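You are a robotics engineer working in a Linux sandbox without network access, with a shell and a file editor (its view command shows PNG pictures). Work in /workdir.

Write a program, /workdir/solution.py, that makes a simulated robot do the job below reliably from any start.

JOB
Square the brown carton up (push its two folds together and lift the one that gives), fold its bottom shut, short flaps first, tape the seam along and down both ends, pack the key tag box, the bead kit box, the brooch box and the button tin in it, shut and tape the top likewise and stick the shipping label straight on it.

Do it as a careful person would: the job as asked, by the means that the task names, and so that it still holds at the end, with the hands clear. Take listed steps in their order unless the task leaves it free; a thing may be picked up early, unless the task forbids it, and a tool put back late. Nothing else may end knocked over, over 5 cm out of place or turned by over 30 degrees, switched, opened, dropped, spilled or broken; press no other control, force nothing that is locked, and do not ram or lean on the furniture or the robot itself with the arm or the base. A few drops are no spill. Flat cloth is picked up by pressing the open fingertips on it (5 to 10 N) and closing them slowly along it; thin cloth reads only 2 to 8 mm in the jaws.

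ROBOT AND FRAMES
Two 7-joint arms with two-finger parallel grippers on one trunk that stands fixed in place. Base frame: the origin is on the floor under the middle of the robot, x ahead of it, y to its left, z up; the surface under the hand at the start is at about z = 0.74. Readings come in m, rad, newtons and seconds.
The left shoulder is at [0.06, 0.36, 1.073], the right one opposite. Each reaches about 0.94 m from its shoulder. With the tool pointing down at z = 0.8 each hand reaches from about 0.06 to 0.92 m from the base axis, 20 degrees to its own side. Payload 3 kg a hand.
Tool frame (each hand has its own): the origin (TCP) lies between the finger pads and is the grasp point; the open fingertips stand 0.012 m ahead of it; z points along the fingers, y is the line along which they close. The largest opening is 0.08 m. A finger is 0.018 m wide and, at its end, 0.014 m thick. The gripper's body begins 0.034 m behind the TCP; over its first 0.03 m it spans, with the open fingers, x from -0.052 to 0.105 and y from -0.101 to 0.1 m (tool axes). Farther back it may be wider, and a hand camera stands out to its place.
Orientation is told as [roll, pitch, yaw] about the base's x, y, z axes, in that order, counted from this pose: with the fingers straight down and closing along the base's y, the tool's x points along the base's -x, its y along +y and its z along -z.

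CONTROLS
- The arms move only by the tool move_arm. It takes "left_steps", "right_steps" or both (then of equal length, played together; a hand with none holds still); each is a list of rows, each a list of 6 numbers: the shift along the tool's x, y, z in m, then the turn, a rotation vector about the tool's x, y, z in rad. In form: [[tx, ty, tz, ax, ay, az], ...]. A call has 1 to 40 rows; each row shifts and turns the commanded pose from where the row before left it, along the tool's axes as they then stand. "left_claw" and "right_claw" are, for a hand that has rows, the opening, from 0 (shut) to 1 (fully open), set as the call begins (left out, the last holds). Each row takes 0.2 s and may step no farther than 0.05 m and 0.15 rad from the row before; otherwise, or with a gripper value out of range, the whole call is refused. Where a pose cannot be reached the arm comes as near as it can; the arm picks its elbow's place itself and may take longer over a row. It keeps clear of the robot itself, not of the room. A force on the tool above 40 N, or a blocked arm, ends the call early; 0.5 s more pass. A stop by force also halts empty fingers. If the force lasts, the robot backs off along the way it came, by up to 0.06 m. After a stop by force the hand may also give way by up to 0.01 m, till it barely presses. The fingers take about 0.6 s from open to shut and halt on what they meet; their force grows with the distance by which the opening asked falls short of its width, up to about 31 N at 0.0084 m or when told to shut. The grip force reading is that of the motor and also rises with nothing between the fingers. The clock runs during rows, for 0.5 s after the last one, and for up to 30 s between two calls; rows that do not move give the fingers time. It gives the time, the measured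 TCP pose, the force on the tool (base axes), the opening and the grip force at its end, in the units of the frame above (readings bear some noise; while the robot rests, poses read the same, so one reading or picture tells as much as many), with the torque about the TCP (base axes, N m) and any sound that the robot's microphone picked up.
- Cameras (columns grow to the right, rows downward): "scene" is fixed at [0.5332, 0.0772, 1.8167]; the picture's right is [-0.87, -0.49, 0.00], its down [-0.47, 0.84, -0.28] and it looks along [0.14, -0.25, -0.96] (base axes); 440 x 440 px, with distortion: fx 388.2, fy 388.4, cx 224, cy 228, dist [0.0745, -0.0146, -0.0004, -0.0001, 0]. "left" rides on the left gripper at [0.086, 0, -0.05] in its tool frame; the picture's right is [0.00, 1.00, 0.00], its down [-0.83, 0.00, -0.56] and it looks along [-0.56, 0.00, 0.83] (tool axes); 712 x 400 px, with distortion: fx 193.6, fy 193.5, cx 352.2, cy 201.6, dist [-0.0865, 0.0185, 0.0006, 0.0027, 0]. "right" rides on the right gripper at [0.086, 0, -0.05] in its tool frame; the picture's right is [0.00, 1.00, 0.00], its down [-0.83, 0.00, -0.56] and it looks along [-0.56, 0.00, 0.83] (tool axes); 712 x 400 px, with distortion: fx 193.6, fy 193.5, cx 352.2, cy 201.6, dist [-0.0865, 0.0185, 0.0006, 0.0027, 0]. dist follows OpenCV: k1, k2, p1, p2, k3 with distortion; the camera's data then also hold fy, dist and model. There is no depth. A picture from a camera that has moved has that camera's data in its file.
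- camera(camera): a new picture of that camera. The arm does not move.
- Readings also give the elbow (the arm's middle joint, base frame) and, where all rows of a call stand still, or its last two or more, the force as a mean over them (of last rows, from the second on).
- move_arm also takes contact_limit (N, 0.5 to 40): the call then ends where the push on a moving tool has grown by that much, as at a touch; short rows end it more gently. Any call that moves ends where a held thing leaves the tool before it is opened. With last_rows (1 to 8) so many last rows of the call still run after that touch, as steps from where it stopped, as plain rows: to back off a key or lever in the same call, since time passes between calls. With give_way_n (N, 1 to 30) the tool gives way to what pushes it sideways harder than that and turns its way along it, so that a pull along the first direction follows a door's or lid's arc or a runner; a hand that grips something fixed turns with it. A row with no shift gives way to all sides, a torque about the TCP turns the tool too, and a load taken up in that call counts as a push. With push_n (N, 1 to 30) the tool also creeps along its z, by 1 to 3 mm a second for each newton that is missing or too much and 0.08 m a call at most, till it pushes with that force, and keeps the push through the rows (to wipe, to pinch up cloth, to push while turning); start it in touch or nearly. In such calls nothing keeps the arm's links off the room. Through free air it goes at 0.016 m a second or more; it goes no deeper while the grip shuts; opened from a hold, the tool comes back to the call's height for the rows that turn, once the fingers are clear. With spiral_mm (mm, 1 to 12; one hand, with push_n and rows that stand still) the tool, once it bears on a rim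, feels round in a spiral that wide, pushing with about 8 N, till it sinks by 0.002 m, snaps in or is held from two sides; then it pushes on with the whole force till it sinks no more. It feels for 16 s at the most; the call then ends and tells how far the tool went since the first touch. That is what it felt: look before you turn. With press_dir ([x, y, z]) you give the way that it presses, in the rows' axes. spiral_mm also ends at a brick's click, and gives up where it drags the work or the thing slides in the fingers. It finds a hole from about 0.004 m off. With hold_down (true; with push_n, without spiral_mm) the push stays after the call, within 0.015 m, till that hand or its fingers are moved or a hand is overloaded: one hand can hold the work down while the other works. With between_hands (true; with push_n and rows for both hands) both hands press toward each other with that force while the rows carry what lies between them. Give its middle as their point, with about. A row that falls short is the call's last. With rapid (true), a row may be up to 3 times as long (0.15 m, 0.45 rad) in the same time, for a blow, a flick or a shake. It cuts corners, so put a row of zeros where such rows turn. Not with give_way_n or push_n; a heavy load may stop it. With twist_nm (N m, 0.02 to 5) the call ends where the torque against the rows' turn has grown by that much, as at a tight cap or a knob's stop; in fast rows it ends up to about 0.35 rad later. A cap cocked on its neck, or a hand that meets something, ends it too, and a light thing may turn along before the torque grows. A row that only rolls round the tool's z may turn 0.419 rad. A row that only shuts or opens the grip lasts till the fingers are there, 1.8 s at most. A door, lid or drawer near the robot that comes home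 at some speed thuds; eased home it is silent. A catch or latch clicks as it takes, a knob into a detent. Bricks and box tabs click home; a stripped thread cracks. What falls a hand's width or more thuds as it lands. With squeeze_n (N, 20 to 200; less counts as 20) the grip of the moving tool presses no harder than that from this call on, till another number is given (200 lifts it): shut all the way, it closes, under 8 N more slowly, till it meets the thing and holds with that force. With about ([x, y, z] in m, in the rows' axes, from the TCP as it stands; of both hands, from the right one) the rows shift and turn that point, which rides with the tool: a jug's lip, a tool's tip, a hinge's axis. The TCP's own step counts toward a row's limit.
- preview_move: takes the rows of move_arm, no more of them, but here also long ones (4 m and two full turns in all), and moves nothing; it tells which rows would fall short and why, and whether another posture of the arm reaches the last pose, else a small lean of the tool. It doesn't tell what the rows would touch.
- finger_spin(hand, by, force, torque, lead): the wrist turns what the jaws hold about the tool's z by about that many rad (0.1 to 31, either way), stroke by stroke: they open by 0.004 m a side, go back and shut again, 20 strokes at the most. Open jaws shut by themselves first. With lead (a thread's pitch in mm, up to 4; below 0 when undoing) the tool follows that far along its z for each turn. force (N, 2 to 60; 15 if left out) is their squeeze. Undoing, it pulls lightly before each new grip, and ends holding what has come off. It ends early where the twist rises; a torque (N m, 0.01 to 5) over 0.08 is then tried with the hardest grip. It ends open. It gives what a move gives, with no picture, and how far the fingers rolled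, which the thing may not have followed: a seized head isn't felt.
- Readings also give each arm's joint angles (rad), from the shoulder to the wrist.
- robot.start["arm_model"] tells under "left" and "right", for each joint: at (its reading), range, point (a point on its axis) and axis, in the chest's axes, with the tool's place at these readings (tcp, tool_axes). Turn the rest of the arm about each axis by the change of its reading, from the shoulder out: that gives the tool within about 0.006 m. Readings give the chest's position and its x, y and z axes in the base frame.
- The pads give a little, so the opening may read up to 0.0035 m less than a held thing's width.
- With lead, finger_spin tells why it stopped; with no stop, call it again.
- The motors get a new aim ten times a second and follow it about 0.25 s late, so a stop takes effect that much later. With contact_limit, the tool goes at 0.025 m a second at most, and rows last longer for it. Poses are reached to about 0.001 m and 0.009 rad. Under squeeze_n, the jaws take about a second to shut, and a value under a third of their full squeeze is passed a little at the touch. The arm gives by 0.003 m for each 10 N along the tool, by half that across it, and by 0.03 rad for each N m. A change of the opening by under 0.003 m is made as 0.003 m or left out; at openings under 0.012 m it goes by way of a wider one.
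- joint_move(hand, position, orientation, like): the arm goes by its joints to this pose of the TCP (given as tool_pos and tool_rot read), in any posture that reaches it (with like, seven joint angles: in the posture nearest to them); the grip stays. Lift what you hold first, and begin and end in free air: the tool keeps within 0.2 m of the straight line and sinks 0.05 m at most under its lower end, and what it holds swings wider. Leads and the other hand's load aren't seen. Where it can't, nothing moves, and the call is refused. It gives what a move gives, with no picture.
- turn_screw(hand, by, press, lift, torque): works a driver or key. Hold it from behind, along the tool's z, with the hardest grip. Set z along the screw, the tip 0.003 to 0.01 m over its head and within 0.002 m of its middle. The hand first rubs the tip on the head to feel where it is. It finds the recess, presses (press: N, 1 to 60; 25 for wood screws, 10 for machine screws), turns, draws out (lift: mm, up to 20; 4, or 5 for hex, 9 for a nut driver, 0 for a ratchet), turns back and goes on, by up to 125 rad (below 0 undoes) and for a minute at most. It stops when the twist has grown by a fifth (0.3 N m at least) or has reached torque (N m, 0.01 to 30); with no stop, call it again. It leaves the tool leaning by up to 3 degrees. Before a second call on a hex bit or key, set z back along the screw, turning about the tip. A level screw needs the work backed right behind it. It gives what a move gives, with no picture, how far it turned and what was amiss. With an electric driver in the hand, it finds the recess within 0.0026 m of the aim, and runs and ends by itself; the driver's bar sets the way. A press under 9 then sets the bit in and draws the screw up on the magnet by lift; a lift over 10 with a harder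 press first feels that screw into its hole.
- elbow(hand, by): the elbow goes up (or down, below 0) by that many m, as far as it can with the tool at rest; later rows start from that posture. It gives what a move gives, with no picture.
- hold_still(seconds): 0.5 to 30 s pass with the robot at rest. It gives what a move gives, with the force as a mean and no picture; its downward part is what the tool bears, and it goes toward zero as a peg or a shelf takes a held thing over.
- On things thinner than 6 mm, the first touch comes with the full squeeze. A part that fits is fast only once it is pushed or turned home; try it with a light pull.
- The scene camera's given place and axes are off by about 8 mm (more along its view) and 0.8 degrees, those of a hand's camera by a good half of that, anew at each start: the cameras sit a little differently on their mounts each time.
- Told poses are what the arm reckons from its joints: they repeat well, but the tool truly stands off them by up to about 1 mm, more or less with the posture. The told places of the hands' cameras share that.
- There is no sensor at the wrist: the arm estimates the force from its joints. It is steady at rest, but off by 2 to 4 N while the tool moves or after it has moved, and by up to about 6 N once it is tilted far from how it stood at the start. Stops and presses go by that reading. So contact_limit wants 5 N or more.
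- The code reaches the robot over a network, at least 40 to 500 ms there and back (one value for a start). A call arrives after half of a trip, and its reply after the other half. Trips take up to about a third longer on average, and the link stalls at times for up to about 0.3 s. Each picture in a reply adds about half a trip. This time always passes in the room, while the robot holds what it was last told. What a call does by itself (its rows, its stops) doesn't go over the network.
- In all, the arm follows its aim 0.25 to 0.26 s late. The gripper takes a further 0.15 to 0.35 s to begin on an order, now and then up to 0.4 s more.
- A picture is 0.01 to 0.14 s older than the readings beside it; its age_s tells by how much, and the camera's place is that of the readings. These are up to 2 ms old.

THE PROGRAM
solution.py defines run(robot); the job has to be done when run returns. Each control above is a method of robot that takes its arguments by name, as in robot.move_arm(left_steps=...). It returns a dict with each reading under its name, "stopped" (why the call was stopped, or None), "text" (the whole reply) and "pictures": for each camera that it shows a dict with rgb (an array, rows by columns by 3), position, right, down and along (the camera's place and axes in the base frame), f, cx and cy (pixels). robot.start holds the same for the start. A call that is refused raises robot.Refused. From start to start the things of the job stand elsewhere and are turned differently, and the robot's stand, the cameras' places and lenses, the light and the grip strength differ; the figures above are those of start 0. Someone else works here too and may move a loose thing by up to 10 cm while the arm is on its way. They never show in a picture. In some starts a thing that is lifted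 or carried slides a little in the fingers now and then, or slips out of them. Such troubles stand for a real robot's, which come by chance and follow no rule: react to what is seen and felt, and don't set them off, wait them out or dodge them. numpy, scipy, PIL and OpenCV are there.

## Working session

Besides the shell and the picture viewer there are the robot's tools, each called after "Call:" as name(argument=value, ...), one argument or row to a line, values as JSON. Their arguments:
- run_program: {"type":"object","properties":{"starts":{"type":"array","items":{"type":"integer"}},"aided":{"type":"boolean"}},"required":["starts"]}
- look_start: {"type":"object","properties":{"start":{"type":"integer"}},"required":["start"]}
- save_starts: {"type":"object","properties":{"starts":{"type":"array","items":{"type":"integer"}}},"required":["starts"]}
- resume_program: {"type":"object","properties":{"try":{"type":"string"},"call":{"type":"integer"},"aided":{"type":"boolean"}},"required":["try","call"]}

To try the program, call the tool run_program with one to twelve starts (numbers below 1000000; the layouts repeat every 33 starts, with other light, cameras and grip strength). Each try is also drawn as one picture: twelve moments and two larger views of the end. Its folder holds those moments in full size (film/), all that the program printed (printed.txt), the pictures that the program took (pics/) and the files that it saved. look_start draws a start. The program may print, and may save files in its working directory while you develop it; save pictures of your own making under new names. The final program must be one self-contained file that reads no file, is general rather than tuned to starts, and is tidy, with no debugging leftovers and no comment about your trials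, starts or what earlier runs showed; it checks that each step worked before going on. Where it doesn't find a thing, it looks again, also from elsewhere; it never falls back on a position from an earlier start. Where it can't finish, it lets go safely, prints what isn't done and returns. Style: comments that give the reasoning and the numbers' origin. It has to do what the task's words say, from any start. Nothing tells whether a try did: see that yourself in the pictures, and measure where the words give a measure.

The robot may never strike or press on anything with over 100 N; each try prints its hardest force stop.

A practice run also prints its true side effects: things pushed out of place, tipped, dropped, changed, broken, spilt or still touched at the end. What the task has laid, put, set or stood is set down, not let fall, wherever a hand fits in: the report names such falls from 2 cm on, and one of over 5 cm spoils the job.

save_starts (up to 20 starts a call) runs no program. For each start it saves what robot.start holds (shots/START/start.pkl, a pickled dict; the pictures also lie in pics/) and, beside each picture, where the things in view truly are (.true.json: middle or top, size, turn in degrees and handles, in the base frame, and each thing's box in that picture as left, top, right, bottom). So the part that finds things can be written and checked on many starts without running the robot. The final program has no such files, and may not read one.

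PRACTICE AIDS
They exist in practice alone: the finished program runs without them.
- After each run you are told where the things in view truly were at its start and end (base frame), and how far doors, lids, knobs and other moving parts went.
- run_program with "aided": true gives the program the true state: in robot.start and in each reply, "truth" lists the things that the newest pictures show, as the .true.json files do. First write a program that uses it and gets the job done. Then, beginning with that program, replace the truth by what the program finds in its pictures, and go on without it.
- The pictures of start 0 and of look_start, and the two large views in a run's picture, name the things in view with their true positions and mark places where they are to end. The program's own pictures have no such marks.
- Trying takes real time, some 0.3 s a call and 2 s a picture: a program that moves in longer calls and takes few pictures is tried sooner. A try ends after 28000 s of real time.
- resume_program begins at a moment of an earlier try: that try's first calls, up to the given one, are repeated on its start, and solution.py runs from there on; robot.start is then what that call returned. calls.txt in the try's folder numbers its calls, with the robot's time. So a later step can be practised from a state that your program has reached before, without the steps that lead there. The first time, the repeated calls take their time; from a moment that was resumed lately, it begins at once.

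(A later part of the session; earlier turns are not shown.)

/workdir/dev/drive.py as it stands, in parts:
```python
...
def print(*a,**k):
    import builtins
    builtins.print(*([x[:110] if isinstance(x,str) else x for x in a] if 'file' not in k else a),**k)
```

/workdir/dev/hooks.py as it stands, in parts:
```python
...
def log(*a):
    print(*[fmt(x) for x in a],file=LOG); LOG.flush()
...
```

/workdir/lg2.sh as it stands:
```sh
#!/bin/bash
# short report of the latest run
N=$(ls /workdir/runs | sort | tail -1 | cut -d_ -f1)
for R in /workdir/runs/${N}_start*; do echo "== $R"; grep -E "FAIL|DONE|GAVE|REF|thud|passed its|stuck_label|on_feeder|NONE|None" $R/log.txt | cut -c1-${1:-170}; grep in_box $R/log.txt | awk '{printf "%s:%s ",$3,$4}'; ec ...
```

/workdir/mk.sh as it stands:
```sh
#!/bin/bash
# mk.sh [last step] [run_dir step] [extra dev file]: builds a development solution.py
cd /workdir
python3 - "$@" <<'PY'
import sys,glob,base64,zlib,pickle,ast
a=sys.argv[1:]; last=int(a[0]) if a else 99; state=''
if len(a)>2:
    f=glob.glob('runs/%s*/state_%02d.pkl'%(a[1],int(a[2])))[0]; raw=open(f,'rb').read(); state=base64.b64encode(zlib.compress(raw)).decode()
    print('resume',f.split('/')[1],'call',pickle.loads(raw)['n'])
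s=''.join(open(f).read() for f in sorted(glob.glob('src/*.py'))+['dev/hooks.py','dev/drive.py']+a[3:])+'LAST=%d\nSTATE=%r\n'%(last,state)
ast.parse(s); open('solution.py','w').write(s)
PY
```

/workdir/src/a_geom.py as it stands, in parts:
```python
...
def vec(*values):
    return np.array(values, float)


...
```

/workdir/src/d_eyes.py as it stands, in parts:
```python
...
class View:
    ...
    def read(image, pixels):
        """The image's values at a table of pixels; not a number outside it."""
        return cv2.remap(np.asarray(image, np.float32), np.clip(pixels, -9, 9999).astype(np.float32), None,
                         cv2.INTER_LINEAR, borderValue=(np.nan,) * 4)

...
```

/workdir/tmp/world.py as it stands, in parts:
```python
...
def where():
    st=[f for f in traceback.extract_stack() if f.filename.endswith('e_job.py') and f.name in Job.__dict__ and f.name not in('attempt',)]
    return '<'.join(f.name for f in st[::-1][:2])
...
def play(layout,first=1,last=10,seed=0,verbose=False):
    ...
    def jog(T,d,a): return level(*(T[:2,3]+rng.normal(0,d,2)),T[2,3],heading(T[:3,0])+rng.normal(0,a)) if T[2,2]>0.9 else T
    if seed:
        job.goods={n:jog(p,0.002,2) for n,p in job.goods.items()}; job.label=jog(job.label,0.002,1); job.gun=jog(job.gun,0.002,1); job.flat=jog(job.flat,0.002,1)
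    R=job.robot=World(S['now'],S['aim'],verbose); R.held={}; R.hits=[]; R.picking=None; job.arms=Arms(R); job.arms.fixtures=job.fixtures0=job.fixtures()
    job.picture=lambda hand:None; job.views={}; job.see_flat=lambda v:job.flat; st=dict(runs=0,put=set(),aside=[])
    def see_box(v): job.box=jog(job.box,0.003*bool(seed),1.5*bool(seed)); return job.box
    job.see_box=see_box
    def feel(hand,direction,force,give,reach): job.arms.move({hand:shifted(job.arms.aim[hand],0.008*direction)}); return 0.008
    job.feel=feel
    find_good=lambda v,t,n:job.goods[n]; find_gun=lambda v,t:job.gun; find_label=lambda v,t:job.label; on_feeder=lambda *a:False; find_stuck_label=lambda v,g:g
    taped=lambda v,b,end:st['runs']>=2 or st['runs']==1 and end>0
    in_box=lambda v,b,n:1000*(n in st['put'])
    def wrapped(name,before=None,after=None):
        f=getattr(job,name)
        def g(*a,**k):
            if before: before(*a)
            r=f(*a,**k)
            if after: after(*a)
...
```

```bash
cd /workdir; cat src/b_arm.py
```

```text
# ---------------------------------------------------------------- the arms
# The rows of move_arm are followed by the least joint motion, so where the joints end up depends on
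# the posture that a path is begun in. Paths are therefore rehearsed on this model of the arm (link
# lengths and ranges as in robot.start["arm_model"], the ranges less 0.035 rad that the arm keeps off).

HANDS = ('left', 'right')
DOWN = np.diag([-1., 1., -1.])          # the tool's axes at orientation [0, 0, 0]
JOINT_LOW = vec(-2.862, -1.728, -2.862, 0.105, -2.862, -0.576, -3.648)
JOINT_HIGH = vec(2.862, 1.728, 2.862, 3.037, 2.862, 3.124, 2.077)
SHOULDER = {'left': vec(0.06, 0.36, 1.073), 'right': vec(0.06, -0.36, 1.073)}
MIRROR = {'left': vec(-1, 1, -1, 1, -1, 1, -1), 'right': np.ones(7)}
LINKS = np.array([(0, 0, 0), (0, 0, 0), (0, 0, 0.316), (0.0825, 0, 0), (-0.0825, 0, 0.384), (0, 0, 0),
                  (-0.088, 0, 0.107)])
FLANGE = 0.1                            # from the last joint to the TCP
SAFE_HEIGHT = 1.1                       # a hand is clear of all that stands on the table from here up


def spins(k, angles):
    """Rotations about the coordinate axis k by an array of angles in rad."""
    i, j = (k + 1) % 3, (k + 2) % 3
    R = np.zeros(np.shape(angles) + (3, 3))
    R[..., k, k] = 1
    R[..., i, i] = R[..., j, j] = np.cos(angles)
    R[..., j, i] = np.sin(angles)
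    R[..., i, j] = -np.sin(angles)
    return R


def chain(hand, Q):
    """For postures Q (n x 7): the tool's axes and place, and each joint's place and axis."""
    R, p = np.eye(3)[None], np.tile(SHOULDER[hand], (len(Q), 1))
    places, directions = [], []
    for i in range(7):
        k = 1 if i % 2 else 2
        p = p + R @ LINKS[i]
        R = R @ spins(k, Q[:, i] * MIRROR[hand][i])
        places.append(p)
        directions.append(R[:, :, k] * MIRROR[hand][i])
    return R, p + R[:, :, 2] * FLANGE, np.stack(places, 1), np.stack(directions, 1)


def postures(hand, T, samples=48):
    """Postures that reach T: the last joint is sampled and the other six follow in closed form."""
    q7 = np.tile(np.linspace(JOINT_LOW[6], JOINT_HIGH[6], samples), 2)
    branch = np.repeat([1., -1.], samples)
    R6 = T[:3, :3] @ spins(2, -q7 * MIRROR[hand][6])
    reach = SHOULDER[hand] - T[:3, 3] + R6 @ (LINKS[6] + UP * FLANGE)
    upper, fore = LINKS[2] + LINKS[3], LINKS[4]
    a, b = np.linalg.norm(upper), np.linalg.norm(fore)
    with np.errstate(invalid='ignore'):
        q4 = (np.pi - np.arccos((a * a + b * b - (reach * reach).sum(1)) / (2 * a * b))
              + np.arctan2(upper[0], upper[2]) + np.arctan2(-fore[0], fore[2]))
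        v4 = spins(1, -q4) @ -upper - fore
        v6 = np.einsum('nji,nj->ni', R6, reach)
        q6 = np.arctan2(-v6[:, 0], v6[:, 2]) + branch * np.arccos(v4[:, 2] / np.hypot(v6[:, 0], v6[:, 2]))
    q6 = wrap(q6 - 1.3, 2 * np.pi) + 1.3
    u = np.einsum('nij,nj->ni', spins(1, q6), v6)
    q5 = wrap(np.arctan2(v4[:, 1], v4[:, 0]) - np.arctan2(u[:, 1], u[:, 0]), 2 * np.pi)
    S = R6 @ spins(1, -q6) @ spins(2, -q5) @ spins(1, -q4)
    Q = np.vstack([np.c_[np.arctan2(s * S[:, 1, 2], s * S[:, 0, 2]), s * np.arccos(np.clip(S[:, 2, 2], -1, 1)),
                         np.arctan2(s * S[:, 2, 1], -s * S[:, 2, 0]), q4, q5, q6, q7 * MIRROR[hand][6]]
                   for s in (1, -1)]) * MIRROR[hand]
    return Q[np.isfinite(Q).all(1)]


def freedom(hand, Q, avoid=()):
    """What is left of each range, in rad, and of the room round elbow and forearm (0.2 m count as 1 rad): the
    room to the trunk, to the table and to the boxes in `avoid`, each given by its frame and half sizes."""
    left = np.minimum(Q - JOINT_LOW, JOINT_HIGH - Q)
    left[:, 3] = np.minimum(left[:, 3], Q[:, 3] - 0.6)      # the arm is straight at 0.47 rad
    _, _, places, directions = chain(hand, Q)
    elbow, wrist = places[:, 3], places[:, 4]
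    # The forearm is 0.05 m thick round these points; toward the wrist it is cranked to the inner side.
    forearm = np.array([wrist + MIRROR[hand][0] * (aside * directions[:, 5] - back * directions[:, 4])
                        for back, aside in ((0, -0.02), (0, 0.08), (0.1, 0.07), (0.2, 0.04))])
    room = [np.hypot(*elbow[:, :2].T) - 0.2, elbow[:, 2] - 0.88, np.hypot(*wrist[:, :2].T) - 0.25,
            forearm[..., 2].min(0) - TABLE - 0.05]
    room += [np.linalg.norm(np.maximum(np.abs(at(inv(frame), forearm)) - half, 0), axis=2).min(0) - 0.05
             for frame, half in avoid]
    return np.c_[left, 5 * np.transpose(room)]


def follow(hand, Q, path, avoid=()):
    """Yields postures, joint places and freedoms along the path as the arm would go it from each of Q."""
    Q = np.array(Q, float).reshape(-1, 7)
    for T in densify(path):
        before = Q
        for _ in range(2):
            R, p, places, directions = chain(hand, Q)
            D = T[:3, :3] @ R.transpose(0, 2, 1)
            error = np.c_[T[:3, 3] - p, 0.15 * (D[:, 2, 1] - D[:, 1, 2]), 0.15 * (D[:, 0, 2] - D[:, 2, 0]),
                          0.15 * (D[:, 1, 0] - D[:, 0, 1])]
            J = np.concatenate([np.cross(directions, p[:, None] - places), 0.3 * directions], 2)
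            Q = Q + (J @ np.linalg.solve(J.transpose(0, 2, 1) @ J + 2.5e-5 * np.eye(6), error[..., None]))[..., 0]
        # Near a singular posture the joints race or the tool falls behind; both count as lost freedom.
        yield Q, places, np.c_[freedom(hand, Q, avoid), 2 * (0.5 - np.abs(Q - before).max(1)),
                               1 - 250 * np.linalg.norm(error, axis=1)]


def rehearse(hand, Q, path, avoid=()):
    """The least freedom along the path for each starting posture; below 0 the path is not followed."""
    return np.min([free.min(1) for _, _, free in follow(hand, Q, path, avoid)], 0)


def best_posture(hand, path, avoid=()):
    """The posture to begin the path in, with its least freedom."""
    Q = postures(hand, path[0])
    Q = Q[freedom(hand, Q).min(1) > -0.1]
    if not len(Q):
        return None, -9.
    least = rehearse(hand, Q, path, avoid)
    # The arm won't keep to the rehearsal exactly, so the postures nearby must not do much worse.
    least = np.minimum(least, np.where(np.abs(Q[:, None] - Q).max(2) < 0.3, least + 0.4, 9).min(1))
    return Q[least.argmax()], least.max()


class Arms:
    """Moves the hands along paths of absolute poses and keeps the newest readings."""

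    def __init__(self, robot):
        self.robot, self.now, self.fixtures, self.sounds = robot, robot.start, [], ''
        self.aim = {hand: self.measured(hand) for hand in HANDS}

    def measured(self, hand):
        tilt = Rotation.from_euler('xyz', self.now[hand + '_tool_rot']).as_matrix()
        return pose(self.now[hand + '_tool_pos'], tilt @ DOWN)

    def force(self, hand):
        return np.array(self.now[hand + '_contact_force'])

    def width(self, hand):
        return self.now[hand + '_width']

    def holds(self, hand):
        return self.now[hand + '_gripper_force'] > 10 and self.width(hand) > 0.015

    def joints(self, hand):
        return np.array(self.now[hand + '_joint angles'])

    def move(self, paths, step=0.04, spin=7, opening=None, dwell=0, **options):
        """Takes each hand of `paths` through its poses, in step with the other, in rows of at most `step`
        and `spin`. Returns whether a touch that was asked for ended the move."""
        paths = {hand: [path] if isinstance(path, np.ndarray) else path for hand, path in paths.items()}
        dense = {hand: [self.aim[hand]] for hand in paths}
        for goals in zip(*paths.values()):
            n = max(pieces(dense[hand][-1], goal, step, spin) for hand, goal in zip(paths, goals))
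            for hand, goal in zip(paths, goals):
                begin = dense[hand][-1]
                dense[hand] += [blend(begin, goal, (i + 1) / n) for i in range(n)]
        dense = {hand: path + [path[-1]] * dwell for hand, path in dense.items()}
        claws = {hand + '_claw': float(np.clip(gap / 0.08, 0, 1)) for hand, gap in (opening or {}).items()}
        for first in range(0, len(next(iter(dense.values()))) - 1, 40):
            part = {hand: path[first:first + 41] for hand, path in dense.items()}
            steps = {hand + '_steps': [self.row(A, B) for A, B in zip(path, path[1:])] for hand, path in part.items()}
            self.now = self.robot.move_arm(**steps, **claws, **options)
            claws = {}
            if self.arrive({hand: path[-1] for hand, path in part.items()}, 'contact_limit' in options):
                return True
        return False

    def arrive(self, goals, touch=False):
        """Takes note of how a move ended. Gives whether it was by a touch, and raises what else has stopped it."""
        stopped = self.now['stopped']
        # The arm gives 0.3 mm a newton; what lies beyond twice that was not reached.
        short = [hand for hand, T in goals.items() if angle_between(self.measured(hand), T) > 4
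                 or distance(self.measured(hand), T) > 0.006 + np.linalg.norm(self.force(hand)) / 1500]
        self.aim.update({hand: self.measured(hand) if short else T for hand, T in goals.items()})
        self.sounds += ''.join(line for line in self.now['text'].splitlines() if line.startswith('heard'))
        if stopped:     # a stop also takes the push off a hand that holds still
            self.aim = {hand: self.measured(hand) for hand in HANDS}
        if stopped and 'left the tool' in stopped:
            raise Slipped('what was held has left the hand')
        if stopped and not touch:
            raise Trouble(stopped)
        if short and not stopped:
            raise Hindered('the %s hand fell short' % short[0])
        return bool(stopped)

    @staticmethod
    def row(A, B):
        D = inv(A) @ B
        return [float(v) for v in (*D[:3, 3], *Rotation.from_matrix(D[:3, :3]).as_rotvec())]

    def grip(self, opening, **options):
        self.move({hand: self.aim[hand] for hand in opening}, opening=opening, **options)

    def swing(self, hand, T, posture):
        """Goes to T in the given posture, by the joints."""
        orientation = Rotation.from_matrix(T[:3, :3] @ DOWN).as_euler('xyz')
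        try:
            self.now = self.robot.joint_move(hand=hand, position=T[:3, 3].tolist(), orientation=orientation.tolist(),
                                             like=posture.tolist())
        except self.robot.Refused:
            raise Hindered('the %s arm finds no way' % hand)
        self.arrive({hand: T})

    @staticmethod
    def overhead(hand, T):
        """The pose from which T is come down on: at a safe height, and no farther out than is easily reached."""
        wrist = at(T, (0, 0, -0.2)) + UP * max(0., SAFE_HEIGHT - T[2, 3])
        out = (wrist - SHOULDER[hand]) * (1, 1, 0)
        excess = max(0., np.linalg.norm(out) - np.sqrt(max(0.68 ** 2 - (wrist[2] - SHOULDER[hand][2]) ** 2, 0.1)))
        return shifted(T, wrist - at(T, (0, 0, -0.2)) - excess * unit(out))

    def round_trip(self, hand, path):
        return [self.overhead(hand, path[0]), *path, self.overhead(hand, path[-1])]

    def ease(self, hand, path, avoid=()):
        """The freedom that a path leaves the arm at best."""
        return best_posture(hand, self.round_trip(hand, path), [*self.fixtures, *avoid])[1]

    def easiest(self, hand, paths, avoid=(), enough=9):
        """The number of the first path that leaves the arm enough freedom, or of the one that leaves it most."""
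        return int(np.argmax([min(self.ease(hand, path, avoid), enough) for path in paths]))

    def ease_now(self, hand, path, avoid=()):
        """The freedom that a path leaves the arm if it is gone from the present posture."""
        return rehearse(hand, self.joints(hand), [self.aim[hand]] + path, [*self.fixtures, *avoid])[0]

    def swivel(self, hand, path):
        """Moves the elbow round, while the hand keeps its place, if that makes a hard path easier."""
        turned = self.joints(hand) + np.outer(sweep(-1, 1, 0.1), np.eye(7)[2])
        *_, (Q, _, _) = follow(hand, turned, [self.aim[hand]] * 6)
        least = rehearse(hand, Q, [self.aim[hand]] + path, self.fixtures)
        # A smaller change is safer, and so is a posture whose neighbours do well, too.
        merit = np.minimum(ndimage.minimum_filter1d(least, 3), 0.3) - 0.1 * np.abs(Q - self.joints(hand)).max(1)
        if self.ease_now(hand, path) < min(0.1, merit.max() - 0.05):
            with suppress(Hindered):
                self.swing(hand, self.aim[hand], Q[merit.argmax()])

    def rise(self, hand):
        """Takes a hand up out of the work. If a joint comes to its end on the way, a turn of the hand frees it."""
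        with suppress(Hindered):
            self.move({hand: self.overhead(hand, self.aim[hand])})
        if self.aim[hand][2, 3] < SAFE_HEIGHT - 0.04:
            goals = [self.overhead(hand, self.aim[hand] @ pose(rotation=turn(axis, angle)))
                     for angle in (-20, 20, -40, 40) for axis in np.eye(3)]
            self.move({hand: max(goals, key=lambda goal: self.ease_now(hand, [goal]))})

    def prepare(self, hand, path, avoid=()):
        """Brings a hand over the beginning of a path, in a posture that can go all of it and leave it again.
        The arm keeps its posture unless another one is clearly better, or unless it gets stuck on the way."""
        trip = self.round_trip(hand, path)
        direct = self.ease_now(hand, [self.overhead(hand, self.aim[hand])] + trip, avoid)
        best = -9 if direct > 0.45 else self.ease(hand, path, avoid)
        if direct > best - min(0.15, abs(best) / 4):
            with suppress(Hindered):
                self.move({hand: [self.overhead(hand, self.aim[hand]), trip[0]]})
                return
        posture, _ = best_posture(hand, trip, [*self.fixtures, *avoid])
        if posture is None:
            raise Hindered('the %s arm does not reach so far' % hand)
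        self.rise(hand)
        self.swing(hand, trip[0], posture)

    def prepare_all(self, paths, middle, avoid=()):
        """Prepares the hands in turn, first the one nearest to the middle, unless the other arm is in its way."""
        order = sorted(paths, key=lambda hand: np.linalg.norm(self.aim[hand][:2, 3] - middle))
        try:
            for hand in order:
                self.prepare(hand, paths[hand], avoid)
        except Hindered:
            for hand in order[::-1]:
                self.prepare(hand, paths[hand], avoid)
```

```bash
cd /workdir; cp -r src old/src_128; sed -i 's/job.__dict__.update(dict(leaflet=\[\],former=\[\],inside={},gun_state=.at home.,missed=\[\]))/job.__dict__.update(dict(leaflet=[],former=[],inside={},gun_state="at home",missed=[],handled=None,half={n:h for n,(_,h) in GOODS.items()}))/; s/find_good=lambda v,t,n:job.goods\[n\]/find_good=lambda v,t,n,h:job.goods[n]/' tmp/world.py; cd tmp; timeout 500 python3 world.py 1 10 0 5 8 2>&1 | tail -30
```

```text
== 5/0 site [ 0.61 -0.06] key(0.57,0.30) bea(0.77,0.26) FAILED folding the bottom: the edge of the right flap is not felt (5s)
== 8/0 site [ 0.55 -0.14] but(0.67,0.20) key(0.51,0.30) FAILED folding the bottom: the edge of the right flap is not felt (5s)
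```

```bash
cd /workdir; python3 - <<'E'
s=open('tmp/world.py').read()
s=s.replace("    job.feel=feel\n","    job.feel=feel; cnt=count(); f0=job.arms.force; job.arms.force=lambda h:vec(0,0,10*next(cnt)) if where().startswith('stroke') else f0(h)\n")
open('tmp/world.py','w').write(s)
E
cd tmp; timeout 500 python3 world.py 1 10 0 5 8 2>&1 | tail -30; cd ..; ./mk.sh
```

```text
== 5/0 site [ 0.61 -0.06] key(0.57,0.30) bea(0.77,0.26)  (24s)
     run_tape<tape r free(5) 0.071
== 8/0 site [ 0.55 -0.14] but(0.67,0.20) key(0.51,0.30)  (24s)
```

Call:
run_program(
  starts=[5,8,14,15,16,17],
  aided=true,
)

```text
start 5: the program ran to its end; ended at 1685 s after 734 calls; force stops 0; side effects: none; picture: runs/129_start5/film.png
truly, at the start (base frame, m): brown carton middle [0.66, -0.056, 0.742], turned -68.0 degrees; key tag box middle [0.61, 0.17, 0.754], turned -15.0 degrees; brown carton inside top [0.619, -0.073, 0.818], turned -68.0 degrees; bead kit box middle [0.768, 0.143, 0.757], turned 32.0 degrees; brooch box middle [0.655, 0.369, 0.756], turned 38.0 degrees; button tin middle [0.668, 0.25, 0.754], turned 3.0 degrees; shipping label middle [0.882, 0.167, 0.815], turned -104.0 degrees; brown carton back bottom flap middle [0.636, -0.229, 0.751], turned to 0.0 degrees (shut 90.0, open 0.0); brown carton back wall middle [0.718, -0.195, 0.751], turned to 178.0 degrees (shut 90.0, open 0.0); brown carton front bottom flap middle [0.578, -0.09, 0.742], turned to 0.0 degrees (shut 90.0, open 0.0); brown carton back top flap middle [0.8, -0.161, 0.751], turned to 0.0 degrees (shut 90.0, open 0.0); brown carton left bottom flap middle [0.569, -0.056, 0.748], turned to 0.0 degrees (shut 90.0, open 0.0); brown carton left wall middle [0.647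, -0.024, 0.748], turned to 2.0 degrees (shut 90.0, open 0.0); red tape gun middle [0.711, -0.383, 0.769], turned 10.0 degrees; brown carton front top flap middle [0.743, -0.022, 0.742], turned to 0.0 degrees (shut 90.0, open 0.0); brown carton left top flap middle [0.726, 0.009, 0.748], turned to 0.0 degrees (shut 90.0, open 0.0)
truly, at the end (base frame, m): brown carton middle [0.668, -0.078, 0.792], turned -39.0 degrees; shipping label middle [0.599, -0.164, 0.845], turned -129.0 degrees
truly, parts that move: brown carton back bottom flap turns from 90 (shut) to 0 (open) degrees: 0 at the start, -1.1 to 90.3 on the way, 90 at the end; brown carton back wall turns from 90 (shut) to 0 (open) degrees: 178 at the start, 45 to 178 on the way, 90.6 at the end; brown carton front bottom flap turns from 90 (shut) to 0 (open) degrees: 0 at the start, 0 to 90.3 on the way, 90 at the end; brown carton back top flap turns from 90 (shut) to 0 (open) degrees: 0 at the start, -1.1 to 90.3 on the way, 90.2 at the end; brown carton left bottom flap turns from 90 (shut) to 0 (open) degrees: 0 at the start, 0 to 146.9 on the way, 89.7 at the end; brown carton left wall turns from 90 (shut) to 0 (open) degrees: 2 at the start, 2 to 135 on the way, 89.4 at the end; brown carton front top flap turns from 90 (shut) to 0 (open) degrees: 0 at the start, -127.2 to 90.3 on the way, 90.2 at the end; brown carton left top flap turns from 90 (shut) to 0 (open) degrees: 0 at the start, 0 to 146.4 on the way, 89.9 at the end

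start 8: the program ran to its end; ended at 1604 s after 763 calls; force stops 0; side effects: none; picture: runs/129_start8/film.png
truly, at the start (base frame, m): brown carton middle [0.568, -0.082, 0.742], turned -78.0 degrees; key tag box middle [0.42, 0.081, 0.754], turned 98.0 degrees; brown carton inside top [0.525, -0.091, 0.818], turned -78.0 degrees; bead kit box middle [0.473, 0.211, 0.757], turned -25.0 degrees; brooch box middle [0.612, 0.276, 0.756], turned -90.0 degrees; button tin middle [0.563, 0.095, 0.754], turned -68.0 degrees; shipping label middle [0.762, 0.05, 0.815], turned -62.0 degrees; brown carton back wall middle [0.598, -0.229, 0.751], turned to 178.0 degrees (shut 90.0, open 0.0); brown carton back top flap middle [0.686, -0.211, 0.751], turned to 0.0 degrees (shut 90.0, open 0.0); brown carton back bottom flap middle [0.511, -0.247, 0.751], turned to 0.0 degrees (shut 90.0, open 0.0); brown carton left wall middle [0.561, -0.048, 0.748], turned to 2.0 degrees (shut 90.0, open 0.0); brown carton front top flap middle [0.655, -0.065, 0.742], turned to 0.0 degrees (shut 90.0, open 0.0); brown carton left top flap middle [0.645, -0.031, 0.748], turned to 0.0 degrees (shut 90.0, open 0.0); brown carton front bottom flap middle [0.481, -0.1, 0.742], turned to 0.0 degrees (shut 90.0, open 0.0); brown carton left bottom flap middle [0.478, -0.065, 0.748], turned to 0.0 degrees (shut 90.0, open 0.0); label feeder middle [0.785, 0.062, 0.777], turned -62.0 degrees
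truly, at the end (base frame, m): brown carton middle [0.607, -0.117, 0.792], turned -39.0 degrees; shipping label middle [0.537, -0.203, 0.845], turned -129.0 degrees
truly, parts that move: brown carton back wall turns from 90 (shut) to 0 (open) degrees: 178 at the start, 45 to 178 on the way, 90.4 at the end; brown carton back top flap turns from 90 (shut) to 0 (open) degrees: 0 at the start, -0.8 to 90.3 on the way, 90.2 at the end; brown carton back bottom flap turns from 90 (shut) to 0 (open) degrees: 0 at the start, -1.3 to 90.3 on the way, 90 at the end; brown carton left wall turns from 90 (shut) to 0 (open) degrees: 2 at the start, 2 to 135 on the way, 89.6 at the end; brown carton front top flap turns from 90 (shut) to 0 (open) degrees: 0 at the start, -126.7 to 90.3 on the way, 90.1 at the end; brown carton left top flap turns from 90 (shut) to 0 (open) degrees: 0 at the start, -0.5 to 145.8 on the way, 89.9 at the end; brown carton front bottom flap turns from 90 (shut) to 0 (open) degrees: 0 at the start, 0 to 90.3 on the way, 90 at the end; brown carton left bottom flap turns from 90 (shut) to 0 (open) degrees: 0 at the start, -0.2 to 148.4 on the way, 89.7 at the end
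Trouble in making room: the button tin is not in the hand

start 14: the program ran to its end; ended at 2067 s after 925 calls; force stops 0; side effects: none; picture: runs/129_start14/film.png
truly, at the start (base frame, m): brown carton middle [0.646, -0.165, 0.742], turned -107.0 degrees; key tag box middle [0.534, 0.022, 0.754], turned 6.0 degrees; brown carton inside top [0.603, -0.152, 0.818], turned -107.0 degrees; bead kit box middle [0.543, 0.127, 0.757], turned -76.0 degrees; brooch box middle [0.668, 0.098, 0.756], turned 91.0 degrees; button tin middle [0.66, 0.017, 0.754], turned -1.0 degrees; shipping label middle [0.775, 0.07, 0.815], turned -53.0 degrees; brown carton back wall middle [0.602, -0.308, 0.751], turned to 178.0 degrees (shut 90.0, open 0.0); brown carton back top flap middle [0.687, -0.334, 0.751], turned to 0.0 degrees (shut 90.0, open 0.0); brown carton back bottom flap middle [0.517, -0.282, 0.751], turned to 0.0 degrees (shut 90.0, open 0.0); brown carton left wall middle [0.656, -0.131, 0.748], turned to 2.0 degrees (shut 90.0, open 0.0); brown carton front top flap middle [0.731, -0.191, 0.742], turned to 0.0 degrees (shut 90.0, open 0.0); brown carton front bottom flap middle [0.561, -0.139, 0.742], turned to 0.0 degrees (shut 90.0, open 0.0); brown carton left top flap middle [0.738, -0.156, 0.748], turned to 0.0 degrees (shut 90.0, open 0.0); brown carton left bottom flap middle [0.575, -0.106, 0.748], turned to 0.0 degrees (shut 90.0, open 0.0); label feeder middle [0.795, 0.086, 0.777], turned -53.0 degrees
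truly, at the end (base frame, m): brown carton middle [0.608, -0.096, 0.792], turned -39.0 degrees; shipping label middle [0.536, -0.182, 0.845], turned -129.0 degrees
truly, parts that move: brown carton back wall turns from 90 (shut) to 0 (open) degrees: 178 at the start, 45 to 178 on the way, 90.3 at the end; brown carton back top flap turns from 90 (shut) to 0 (open) degrees: 0 at the start, -0.9 to 90.3 on the way, 90.2 at the end; brown carton back bottom flap turns from 90 (shut) to 0 (open) degrees: 0 at the start, -0.1 to 90.3 on the way, 90 at the end; brown carton left wall turns from 90 (shut) to 0 (open) degrees: 2 at the start, 2 to 135 on the way, 89.7 at the end; brown carton front top flap turns from 90 (shut) to 0 (open) degrees: 0 at the start, -126.7 to 90.3 on the way, 90.2 at the end; brown carton front bottom flap turns from 90 (shut) to 0 (open) degrees: 0 at the start, 0 to 90.3 on the way, 90 at the end; brown carton left top flap turns from 90 (shut) to 0 (open) degrees: 0 at the start, 0 to 143 on the way, 89.9 at the end; brown carton left bottom flap turns from 90 (shut) to 0 (open) degrees: 0 at the start, -0.1 to 149 on the way, 89.7 at the end
Trouble in taping the bottom: what was held has left the hand
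Trouble in packing: what was held has left the hand
Trouble in taping the top: what was held has left the hand

start 15: the program ran to its end; ended at 1595 s after 738 calls; force stops 0; side effects: none; picture: runs/129_start15/film.png
truly, at the start (base frame, m): brown carton middle [0.623, -0.202, 0.742], turned -93.0 degrees; key tag box middle [0.573, 0.063, 0.754], turned 80.0 degrees; brown carton inside top [0.578, -0.2, 0.818], turned -93.0 degrees; bead kit box middle [0.567, 0.178, 0.757], turned 12.0 degrees; brooch box middle [0.735, 0.208, 0.756], turned -22.0 degrees; button tin middle [0.725, 0.06, 0.754], turned 59.0 degrees; shipping label middle [0.835, 0.037, 0.815], turned -117.0 degrees; brown carton left wall middle [0.624, -0.167, 0.748], turned to 2.0 degrees (shut 90.0, open 0.0); brown carton left bottom flap middle [0.539, -0.163, 0.748], turned to 0.0 degrees (shut 90.0, open 0.0); brown carton front bottom flap middle [0.534, -0.198, 0.742], turned to 0.0 degrees (shut 90.0, open 0.0); brown carton back wall middle [0.616, -0.351, 0.751], turned to 178.0 degrees (shut 90.0, open 0.0); brown carton left top flap middle [0.709, -0.17, 0.748], turned to 0.0 degrees (shut 90.0, open 0.0); brown carton front top flap middle [0.711, -0.205, 0.742], turned to 0.0 degrees (shut 90.0, open 0.0); brown carton back bottom flap middle [0.527, -0.347, 0.751], turned to 0.0 degrees (shut 90.0, open 0.0); brown carton back top flap middle [0.705, -0.355, 0.751], turned to 0.0 degrees (shut 90.0, open 0.0); brown carton right wall middle [0.614, -0.387, 0.744], turned to 2.0 degrees (shut 90.0, open 0.0)
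truly, at the end (base frame, m): brown carton middle [0.628, -0.079, 0.792], turned -39.0 degrees; shipping label middle [0.555, -0.163, 0.845], turned -129.0 degrees
truly, parts that move: brown carton left wall turns from 90 (shut) to 0 (open) degrees: 2 at the start, 2 to 135 on the way, 89.8 at the end; brown carton left bottom flap turns from 90 (shut) to 0 (open) degrees: 0 at the start, -0.1 to 148.5 on the way, 89.7 at the end; brown carton front bottom flap turns from 90 (shut) to 0 (open) degrees: 0 at the start, 0 to 90.3 on the way, 90 at the end; brown carton back wall turns from 90 (shut) to 0 (open) degrees: 178 at the start, 45 to 178 on the way, 90.2 at the end; brown carton left top flap turns from 90 (shut) to 0 (open) degrees: 0 at the start, -0.1 to 144.1 on the way, 89.9 at the end; brown carton front top flap turns from 90 (shut) to 0 (open) degrees: 0 at the start, -127.1 to 90.3 on the way, 90.1 at the end; brown carton back bottom flap turns from 90 (shut) to 0 (open) degrees: 0 at the start, -0.8 to 90.3 on the way, 90 at the end; brown carton back top flap turns from 90 (shut) to 0 (open) degrees: 0 at the start, -0.9 to 90.3 on the way, 90.2 at the end

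start 16: the program ran to its end; ended at 1996 s after 846 calls; force stops 0; side effects: none; picture: runs/129_start16/film.png
truly, at the start (base frame, m): brown carton middle [0.652, -0.139, 0.742], turned -104.0 degrees; key tag box middle [0.551, 0.067, 0.754], turned 151.0 degrees; brown carton inside top [0.609, -0.129, 0.818], turned -104.0 degrees; bead kit box middle [0.658, 0.201, 0.757], turned -176.0 degrees; brooch box middle [0.695, 0.092, 0.756], turned 142.0 degrees; button tin middle [0.543, 0.277, 0.754], turned 33.0 degrees; shipping label middle [0.816, 0.067, 0.815], turned -58.0 degrees; brown carton back wall middle [0.617, -0.285, 0.751], turned to 178.0 degrees (shut 90.0, open 0.0); brown carton back bottom flap middle [0.531, -0.264, 0.751], turned to 0.0 degrees (shut 90.0, open 0.0); brown carton back top flap middle [0.703, -0.306, 0.751], turned to 0.0 degrees (shut 90.0, open 0.0); brown carton front bottom flap middle [0.566, -0.119, 0.742], turned to 0.0 degrees (shut 90.0, open 0.0); brown carton left wall middle [0.661, -0.105, 0.748], turned to 2.0 degrees (shut 90.0, open 0.0); brown carton left bottom flap middle [0.578, -0.085, 0.748], turned to 0.0 degrees (shut 90.0, open 0.0); brown carton front top flap middle [0.739, -0.16, 0.742], turned to 0.0 degrees (shut 90.0, open 0.0); brown carton left top flap middle [0.743, -0.125, 0.748], turned to 0.0 degrees (shut 90.0, open 0.0); red tape gun middle [0.678, -0.543, 0.769], turned 6.0 degrees
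truly, at the end (base frame, m): brown carton middle [0.628, -0.076, 0.793], turned -38.0 degrees; shipping label middle [0.555, -0.16, 0.845], turned -128.0 degrees
truly, parts that move: brown carton back wall turns from 90 (shut) to 0 (open) degrees: 178 at the start, 45 to 178 on the way, 90.4 at the end; brown carton back bottom flap turns from 90 (shut) to 0 (open) degrees: 0 at the start, -0.8 to 90.3 on the way, 90 at the end; brown carton back top flap turns from 90 (shut) to 0 (open) degrees: 0 at the start, -0.9 to 90.3 on the way, 90.2 at the end; brown carton front bottom flap turns from 90 (shut) to 0 (open) degrees: 0 at the start, 0 to 90.3 on the way, 90 at the end; brown carton left wall turns from 90 (shut) to 0 (open) degrees: 2 at the start, 2 to 135 on the way, 89.6 at the end; brown carton left bottom flap turns from 90 (shut) to 0 (open) degrees: 0 at the start, -0.1 to 152 on the way, 89.7 at the end; brown carton front top flap turns from 90 (shut) to 0 (open) degrees: 0 at the start, -126.3 to 90.3 on the way, 90.2 at the end; brown carton left top flap turns from 90 (shut) to 0 (open) degrees: 0 at the start, -0.1 to 141.6 on the way, 89.9 at the end
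Trouble in making room: what was held has left the hand
Trouble in taping the top: what was held has left the hand

start 17: the program ran to its end; ended at 1618 s after 757 calls; force stops 0; side effects: none; picture: runs/129_start17/film.png
truly, at the start (base frame, m): brown carton middle [0.719, -0.185, 0.742], turned -95.0 degrees; key tag box middle [0.54, -0.035, 0.754], turned 29.0 degrees; brown carton inside top [0.674, -0.181, 0.818], turned -95.0 degrees; bead kit box middle [0.464, 0.138, 0.757], turned 68.0 degrees; brooch box middle [0.554, 0.152, 0.756], turned 80.0 degrees; button tin middle [0.684, 0.034, 0.754], turned -147.0 degrees; shipping label middle [0.657, 0.158, 0.815], turned -63.0 degrees; label feeder middle [0.68, 0.17, 0.777], turned -63.0 degrees; brown carton back bottom flap middle [0.617, -0.327, 0.751], turned to 0.0 degrees (shut 90.0, open 0.0); brown carton front bottom flap middle [0.63, -0.177, 0.742], turned to 0.0 degrees (shut 90.0, open 0.0); brown carton right bottom flap middle [0.618, -0.362, 0.744], turned to -0.0 degrees (shut 90.0, open 0.0); brown carton left bottom flap middle [0.637, -0.143, 0.748], turned to 0.0 degrees (shut 90.0, open 0.0); brown carton back wall middle [0.705, -0.335, 0.751], turned to 178.0 degrees (shut 90.0, open 0.0); brown carton left wall middle [0.722, -0.15, 0.748], turned to 2.0 degrees (shut 90.0, open 0.0); brown carton back top flap middle [0.794, -0.343, 0.751], turned to 0.0 degrees (shut 90.0, open 0.0); brown carton front top flap middle [0.807, -0.193, 0.742], turned to 0.0 degrees (shut 90.0, open 0.0)
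truly, at the end (base frame, m): brown carton middle [0.629, -0.078, 0.792], turned -39.0 degrees; shipping label middle [0.555, -0.159, 0.845], turned -130.0 degrees
truly, parts that move: brown carton back bottom flap turns from 90 (shut) to 0 (open) degrees: 0 at the start, -1.2 to 90.3 on the way, 90 at the end; brown carton front bottom flap turns from 90 (shut) to 0 (open) degrees: 0 at the start, 0 to 90.3 on the way, 90 at the end; brown carton right bottom flap turns from 90 (shut) to 0 (open) degrees: -0 at the start, -0 to 151.4 on the way, 89.7 at the end; brown carton left bottom flap turns from 90 (shut) to 0 (open) degrees: 0 at the start, 0 to 151.9 on the way, 89.7 at the end; brown carton back wall turns from 90 (shut) to 0 (open) degrees: 178 at the start, 45 to 178 on the way, 90.5 at the end; brown carton left wall turns from 90 (shut) to 0 (open) degrees: 2 at the start, 2 to 135 on the way, 89.5 at the end; brown carton back top flap turns from 90 (shut) to 0 (open) degrees: 0 at the start, -0.8 to 90.3 on the way, 90.2 at the end; brown carton front top flap turns from 90 (shut) to 0 (open) degrees: 0 at the start, -126.6 to 90.4 on the way, 90.2 at the end
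```

```bash
cd /workdir; ./lg2.sh 200; ls runs/129_start14 runs/129_start14/film
```

```text
== /workdir/runs/129_start14
  REFUSED joint_move it found no way there; nothing moved
FAILED taping the bottom Slipped('what was held has left the hand') arrive:306 < move:291 < take_gun:1724 < tape:1697 < watched:2157
  SEE#250 fallen [0.653 -0.594 0.771] ypr [45 -1 -3] s0.73 true None
  REFUSED joint_move it found no way there; nothing moved
FAILED packing Slipped('what was held has left the hand') arrive:306 < move:291 < pick:1407 < put_in:1910 < pack:1870
#823 t1845  R [0.7 -0.512 1.073] F[-3.4 1.3 -1.4] w0.0000 q[0.53 0.72 -1.24 1.56 1.12 1.61 1.04] >> heard: thud | stopped in row 29 (right hand): the held thing left the tool; the commanded pose is no
FAILED taping the top Slipped('what was held has left the hand') arrive:306 < move:291 < put_gun:1762 < tape:1699 < watched:2157
  CHECK#903 on_feeder False 0.40
  CHECK#923 find_stuck_label off [-0.002 -0.004] 0.8 s0.71
DONE t2067
bead:0 broo:0 key:0 butt:22 bead:0 broo:0 key:0 butt:11 bead:814 broo:390 key:0 butt:5 broo:1169 key:0 butt:5 key:953 butt:30 butt:983 
0.09 0.00 0.05 0.09 0.27 1.00 1.00 1.00 0.00 0.09 0.45 1.00 1.00 1.00 
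[1.5 1.7 -0.6] tilt 90 [2.4 0.4 -0.7] tilt 90 [1.6 0.7 -0.5] tilt 90 [1.2 -0.5 -0.7] tilt 90 [2.5 0.7 -1.7] tilt 90 [3.1 1.3 -1] tilt 90 [0.8 0.3 -0.6] tilt 90 [1 1.4 -0.9] tilt 90 
0 19 81 108 126 187 428 470 630 691 878 
== /workdir/runs/129_start15
  CHECK#711 on_feeder False 0.43
  CHECK#735 find_stuck_label off [-0.003 -0.003] 0.2 s0.57
DONE t1595
bead:0 broo:0 key:0 butt:109 bead:915 broo:246 key:0 butt:143 broo:830 key:0 butt:26 key:1174 butt:161 butt:1173 
0.05 0.09 0.27 1.00 1.00 1.00 0.00 0.05 0.27 1.00 1.00 1.00 
[-1.9 0.9 -0.3] tilt 90 [-1.4 1 0.3] tilt 90 [1.4 0.8 -0.8] tilt 89 [2.7 1.7 -0.8] tilt 89 [1.8 1.2 -1] tilt 89 [1.8 1 -0.7] tilt 90 [0.4 0.8 -1] tilt 90 [0.1 0.8 -0.6] tilt 90 
0 19 69 94 108 169 316 358 477 538 686 
== /workdir/runs/129_start16
FAILED making room Slipped('what was held has left the hand') arrive:306 < move:291 < pick:1407 < put_aside:1447 < make_room:1313
FAILED taping the top Slipped('what was held has left the hand') arrive:306 < move:291 < take_gun:1724 < tape:1697 < watched:2157
  CHECK#824 on_feeder False 0.47
  CHECK#844 find_stuck_label off [-0.005 -0.003] 0.8 s0.68
DONE t1996
bead:0 broo:0 key:0 butt:0 bead:981 broo:357 key:0 butt:0 broo:1109 key:0 butt:0 key:1042 butt:0 butt:1009 
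0.18 0.09 0.27 1.00 1.00 1.00 0.00 0.09 0.18 0.23 0.45 1.00 1.00 1.00 
[2.4 1.5 -0.4] tilt 89 [2.5 0.5 0.1] tilt 89 [0.7 0.9 -0.5] tilt 90 [1.2 0.4 -1.2] tilt 90 [1.6 0.8 -0.8] tilt 90 [0.3 0.9 -0.4] tilt 90 [2 1 -1] tilt 90 [2.4 0.9 -0.4] tilt 90 
0 19 91 117 131 191 339 382 507 578 798 
== /workdir/runs/129_start17
  CHECK#734 on_feeder False 0.45
  CHECK#755 find_stuck_label off [-0.007 -0.002] 0.1 s0.72
DONE t1618
bead:0 broo:0 key:0 butt:366 bead:1036 broo:230 key:0 butt:48 broo:1060 key:0 butt:203 key:1122 butt:224 butt:1332 
0.14 0.05 0.27 1.00 1.00 1.00 0.05 0.05 0.27 1.00 1.00 1.00 
[0.4 2.2 0.2] tilt 89 [1.1 1.8 -1] tilt 90 [0.1 1.9 -0.1] tilt 90 [1.2 1.6 -1.4] tilt 90 [0.8 0.7 0.4] tilt 89 [1.1 0.9 0.3] tilt 89 [1 1.7 0.1] tilt 89 [1.4 2 -0.7] tilt 89 
0 19 59 86 100 161 308 355 493 558 708 
== /workdir/runs/129_start5
  CHECK#707 on_feeder False 0.44
  CHECK#731 find_stuck_label off [-0 -0.001] 0.6 s0.60
DONE t1685
bead:0 broo:0 key:0 butt:481 bead:807 broo:492 key:0 butt:281 broo:1250 key:0 butt:255 key:1152 butt:652 butt:1689 
0.05 0.09 0.27 1.00 1.00 1.00 0.00 0.00 0.27 1.00 1.00 1.00 
[1.4 0.6 -1.5] tilt 90 [0.2 -0.3 -2.6] tilt 90 [1.7 0.4 -0.9] tilt 89 [1.3 0.1 -1.3] tilt 89 [1.6 -0.5 -1.6] tilt 90 [0.3 0.2 -1.8] tilt 90 [1.9 0.2 -0.8] tilt 89 [0.4 0.7 -0.6] tilt 89 
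0 19 59 85 98 159 308 350 470 531 682 
== /workdir/runs/129_start8
FAILED making room Slipped('the button tin is not in the hand') take_hold:1413 < pick:1406 < put_aside:1447 < make_room:1313 < watched:2157
  CHECK#739 on_feeder False 0.51
  CHECK#760 find_stuck_label off [-0.001 -0.004] 0.6 s0.64
DONE t1604
bead:0 broo:0 key:0 butt:603 bead:966 broo:367 key:0 butt:208 broo:1114 key:0 butt:61 key:1268 butt:356 butt:1507 
0.18 0.00 0.27 1.00 1.00 1.00 0.00 0.00 0.27 1.00 1.00 1.00 
[1.5 0.5 -0.3] tilt 90 [1.6 0.3 -0.9] tilt 89 [1.1 0.3 -0.7] tilt 89 [0.9 0.7 -0.6] tilt 89 [1 0.8 -1.3] tilt 89 [1.6 -0.1 -0.5] tilt 90 [1.5 0.7 -0.5] tilt 90 [1.2 0.8 -0.1] tilt 89 
0 19 81 109 124 185 333 378 501 564 714 
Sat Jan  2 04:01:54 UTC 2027
runs/129_start14:
calls.txt
film
film.png
log.txt
pics
printed.txt
record.pkl
solution.py
state_00.pkl
state_01.pkl
state_02.pkl
state_03.pkl
state_04.pkl
state_05.pkl
state_06.pkl
state_07.pkl
state_08.pkl
state_09.pkl
state_10.pkl
state_11.pkl

runs/129_start14/film:
00_0s.png
01_62s.png
02_122s.png
03_200s.png
04_329s.png
05_513s.png
06_793s.png
07_979s.png
08_1147s.png
09_1416s.png
10_1845s.png
11_2067s.png
```

View /workdir/runs/129_start14/film.png

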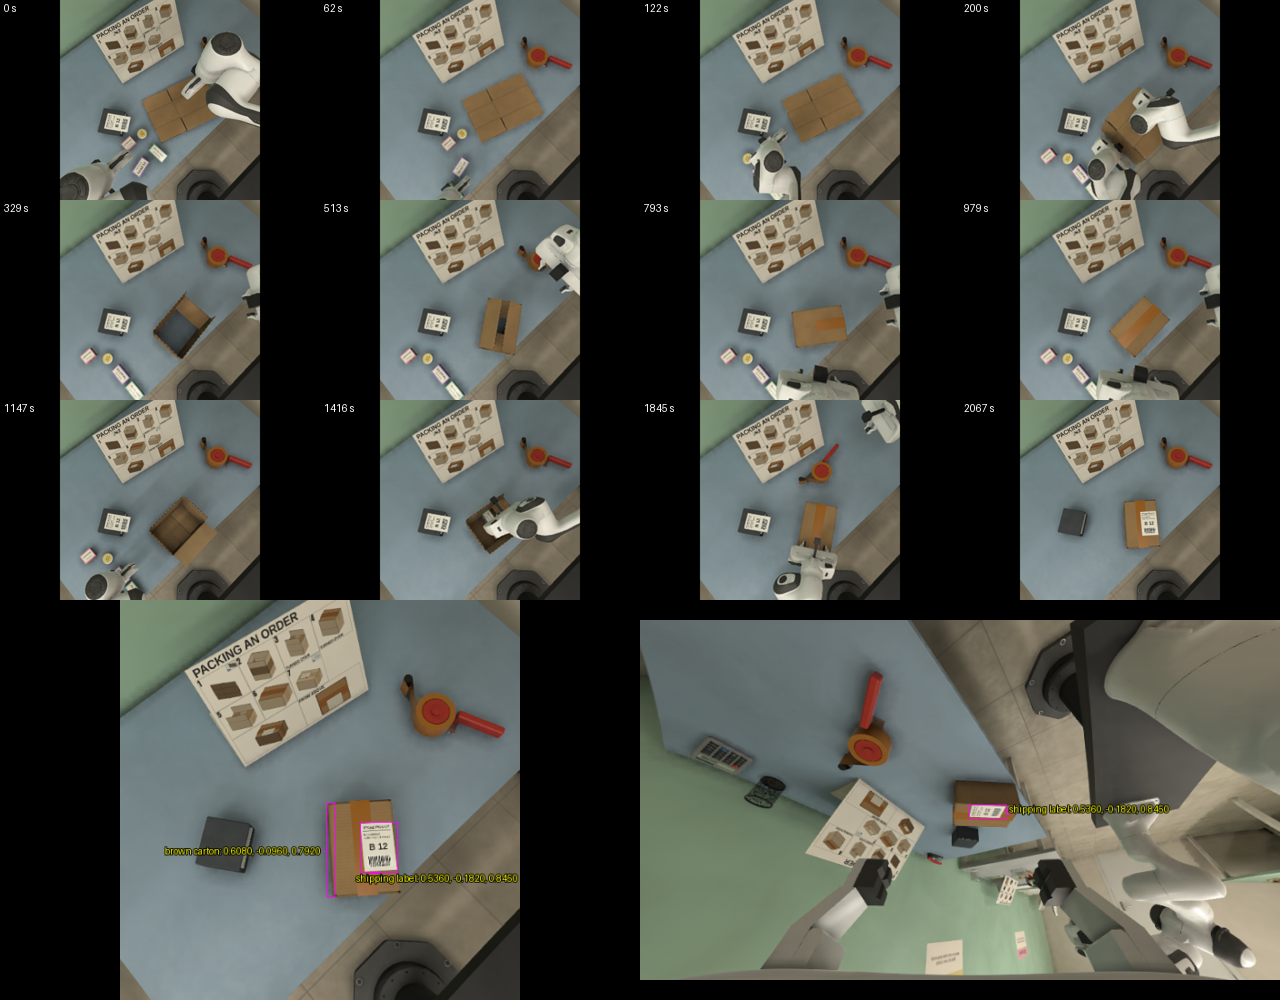

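```bash
cd /workdir; grep -n -B14 -A16 "FAILED" runs/129_start8/log.txt | sed 's/ q\[[^]]*\]//g' | cut -c1-220
```

```text
19-  SEE#19 good button tin at [0.563 0.095 -89.899] e -0.2 0.5 -0.0 s0.93
20-  SEE#19 gun at [0.698 -0.509 -2.414] e -0.9 1.2 0.6 s0.71
21-  SEE#19 label at [0.761 0.051 27.595] e -0.7 0.8 -0.4 s0.80
22-  mounts [-0.21 -0.08 -5.29 -0.35 -0.22 -0.36] [6.67 -0.72 4.99 0.09 0.63 -0.22] front 0.375 [0.885 -0.337 0.223]
23-STEP 1 making room call 19 t31 site [0.62 -0.11]
24-#20 t37  R [0.686 -0.356 1.1] F[-0.4 1.8 0.3] w0.0800 
25-#21 t40 joint_move R [0.365 -0.57 1.16] F[-0.2 -0.6 -0.6] w0.0800 
26-#22 t41  R [0.365 -0.57 1.16] F[-0.1 -0.4 -0.6] w0.0800 
27-#23 t45  L [0.563 0.096 1.1] F[1.1 0.2 0.1] w0.0800 
28-#24 t47  L [0.563 0.095 0.837] F[1.3 0.1 1.1] w0.0800 
29-  SEE#25 good button tin at [0.563 0.096 -88.64] e -0.4 1.1 -0.0 s1.00
30-#26 t49  L [0.563 0.096 0.792] F[0.6 0.8 0.9] w0.0670 
31-#27 t50  L [0.563 0.096 0.762] F[0.4 0.1 0.6] w0.0670 
32-#28 t51  L [0.563 0.096 0.762] F[0.4 0.1 0.5] w0.0000 
33:FAILED making room Slipped('the button tin is not in the hand') take_hold:1413 < pick:1406 < put_aside:1447 < make_room:1313 < watched:2157
34-  TRUTH#29  bbf=0 btf=0 bw=178 fbf=0 ftf=0 lbf=0 ltf=0 lw=2 carton [0.568, -0.082, 0.742] yaw -78.0 tilt 0
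35-#30 t53  L [0.563 0.096 0.762] F[0.4 0.1 0.5] w0.0140 
36-#31 t55  L [0.563 0.096 0.852] F[1.6 0.4 0.1] w0.0140 
37-#32 t58  L [0.441 0.052 1.099] F[2.6 0.4 -0.6] w0.0140 
38-#33 t60  L [0.441 0.052 1.015] F[0.6 -1.3 -0.2] w0.0798 
39-#35 t61  L [0.44 0.051 1.1] F[2.7 -2 1.2] w0.0798 
40-#36 t64 joint_move L [0.456 0.17 1.1] F[0.9 0.7 0.8] w0.0798 
41-#37 t65  L [0.456 0.17 1.015] F[1.2 0 -1.3] w0.0798 
42-#39 t66  L [0.456 0.17 1.1] F[-0.1 0 -0.6] w0.0798 
43-#40 t69 joint_move L [0.563 0.226 1.1] F[-0.7 1 -0.7] w0.0798 
44-#41 t70  L [0.562 0.225 1.015] F[-0.5 -0.1 0.4] w0.0798 
45-  SEE#42 fallen button tin [0.538 0.173 0.755] x [0.8 -0.59 -0.1] z [0.13 0 0.99] s0.82 true ([0.541, 0.172, 0.754], -63.0, 0)
46-#43 t78  L [0.562 0.225 1.1] F[-0.2 -0.2 0] w0.0798 
47-#44 t84 joint_move L [0.538 0.173 1.101] F[0.5 -0.7 -0.7] w0.0798 
48-#45 t86  L [0.538 0.173 0.837] F[-0.5 -0.9 0.8] w0.0798 
49-  SEE#46 good button tin at [0.54 0.173 -89.232] e -0.9 1.4 0.0 s1.00
```

```bash
cd /workdir; python3 - <<'E'
import glob,re,numpy as np
for f in sorted(glob.glob('runs/*/log.txt')):
    last={}; out=[]
    L=open(f).read().splitlines()
    if not any(l.startswith('STEP 0') for l in L): continue
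    seen=set()
    for l in L:
        m=re.match(r'\s+SEE#(\d+) (good [a-z ]+|gun|flat|label) at \[([-\d. ]+)\]',l)
        if m:
            p=np.array(m.group(3).split(),float); n=m.group(2)
            if n in last and n not in seen:
                seen.add(n)
                d=np.linalg.norm(p[:2]-last[n][:2])
                if d>0.012: out.append('%s #%s %.3f'%(n,m.group(1),d))
            last[n]=p
        if 'is not in the hand' in l: out.append(l[:80])
    if out: print(f,out)
E
```

```text
runs/093_start9/log.txt ['good bead kit box #36 0.024']
runs/094_start13/log.txt ['good brooch box #41 0.799']
runs/108_start22/log.txt ['good brooch box #25 0.073']
runs/118_start11/log.txt ["FAILED making room Slipped('the key tag box is not in the hand') take_hold:1328 "]
runs/118_start28/log.txt ['good brooch box #37 0.057']
runs/129_start8/log.txt ["FAILED making room Slipped('the button tin is not in the hand') take_hold:1413 <"]
```

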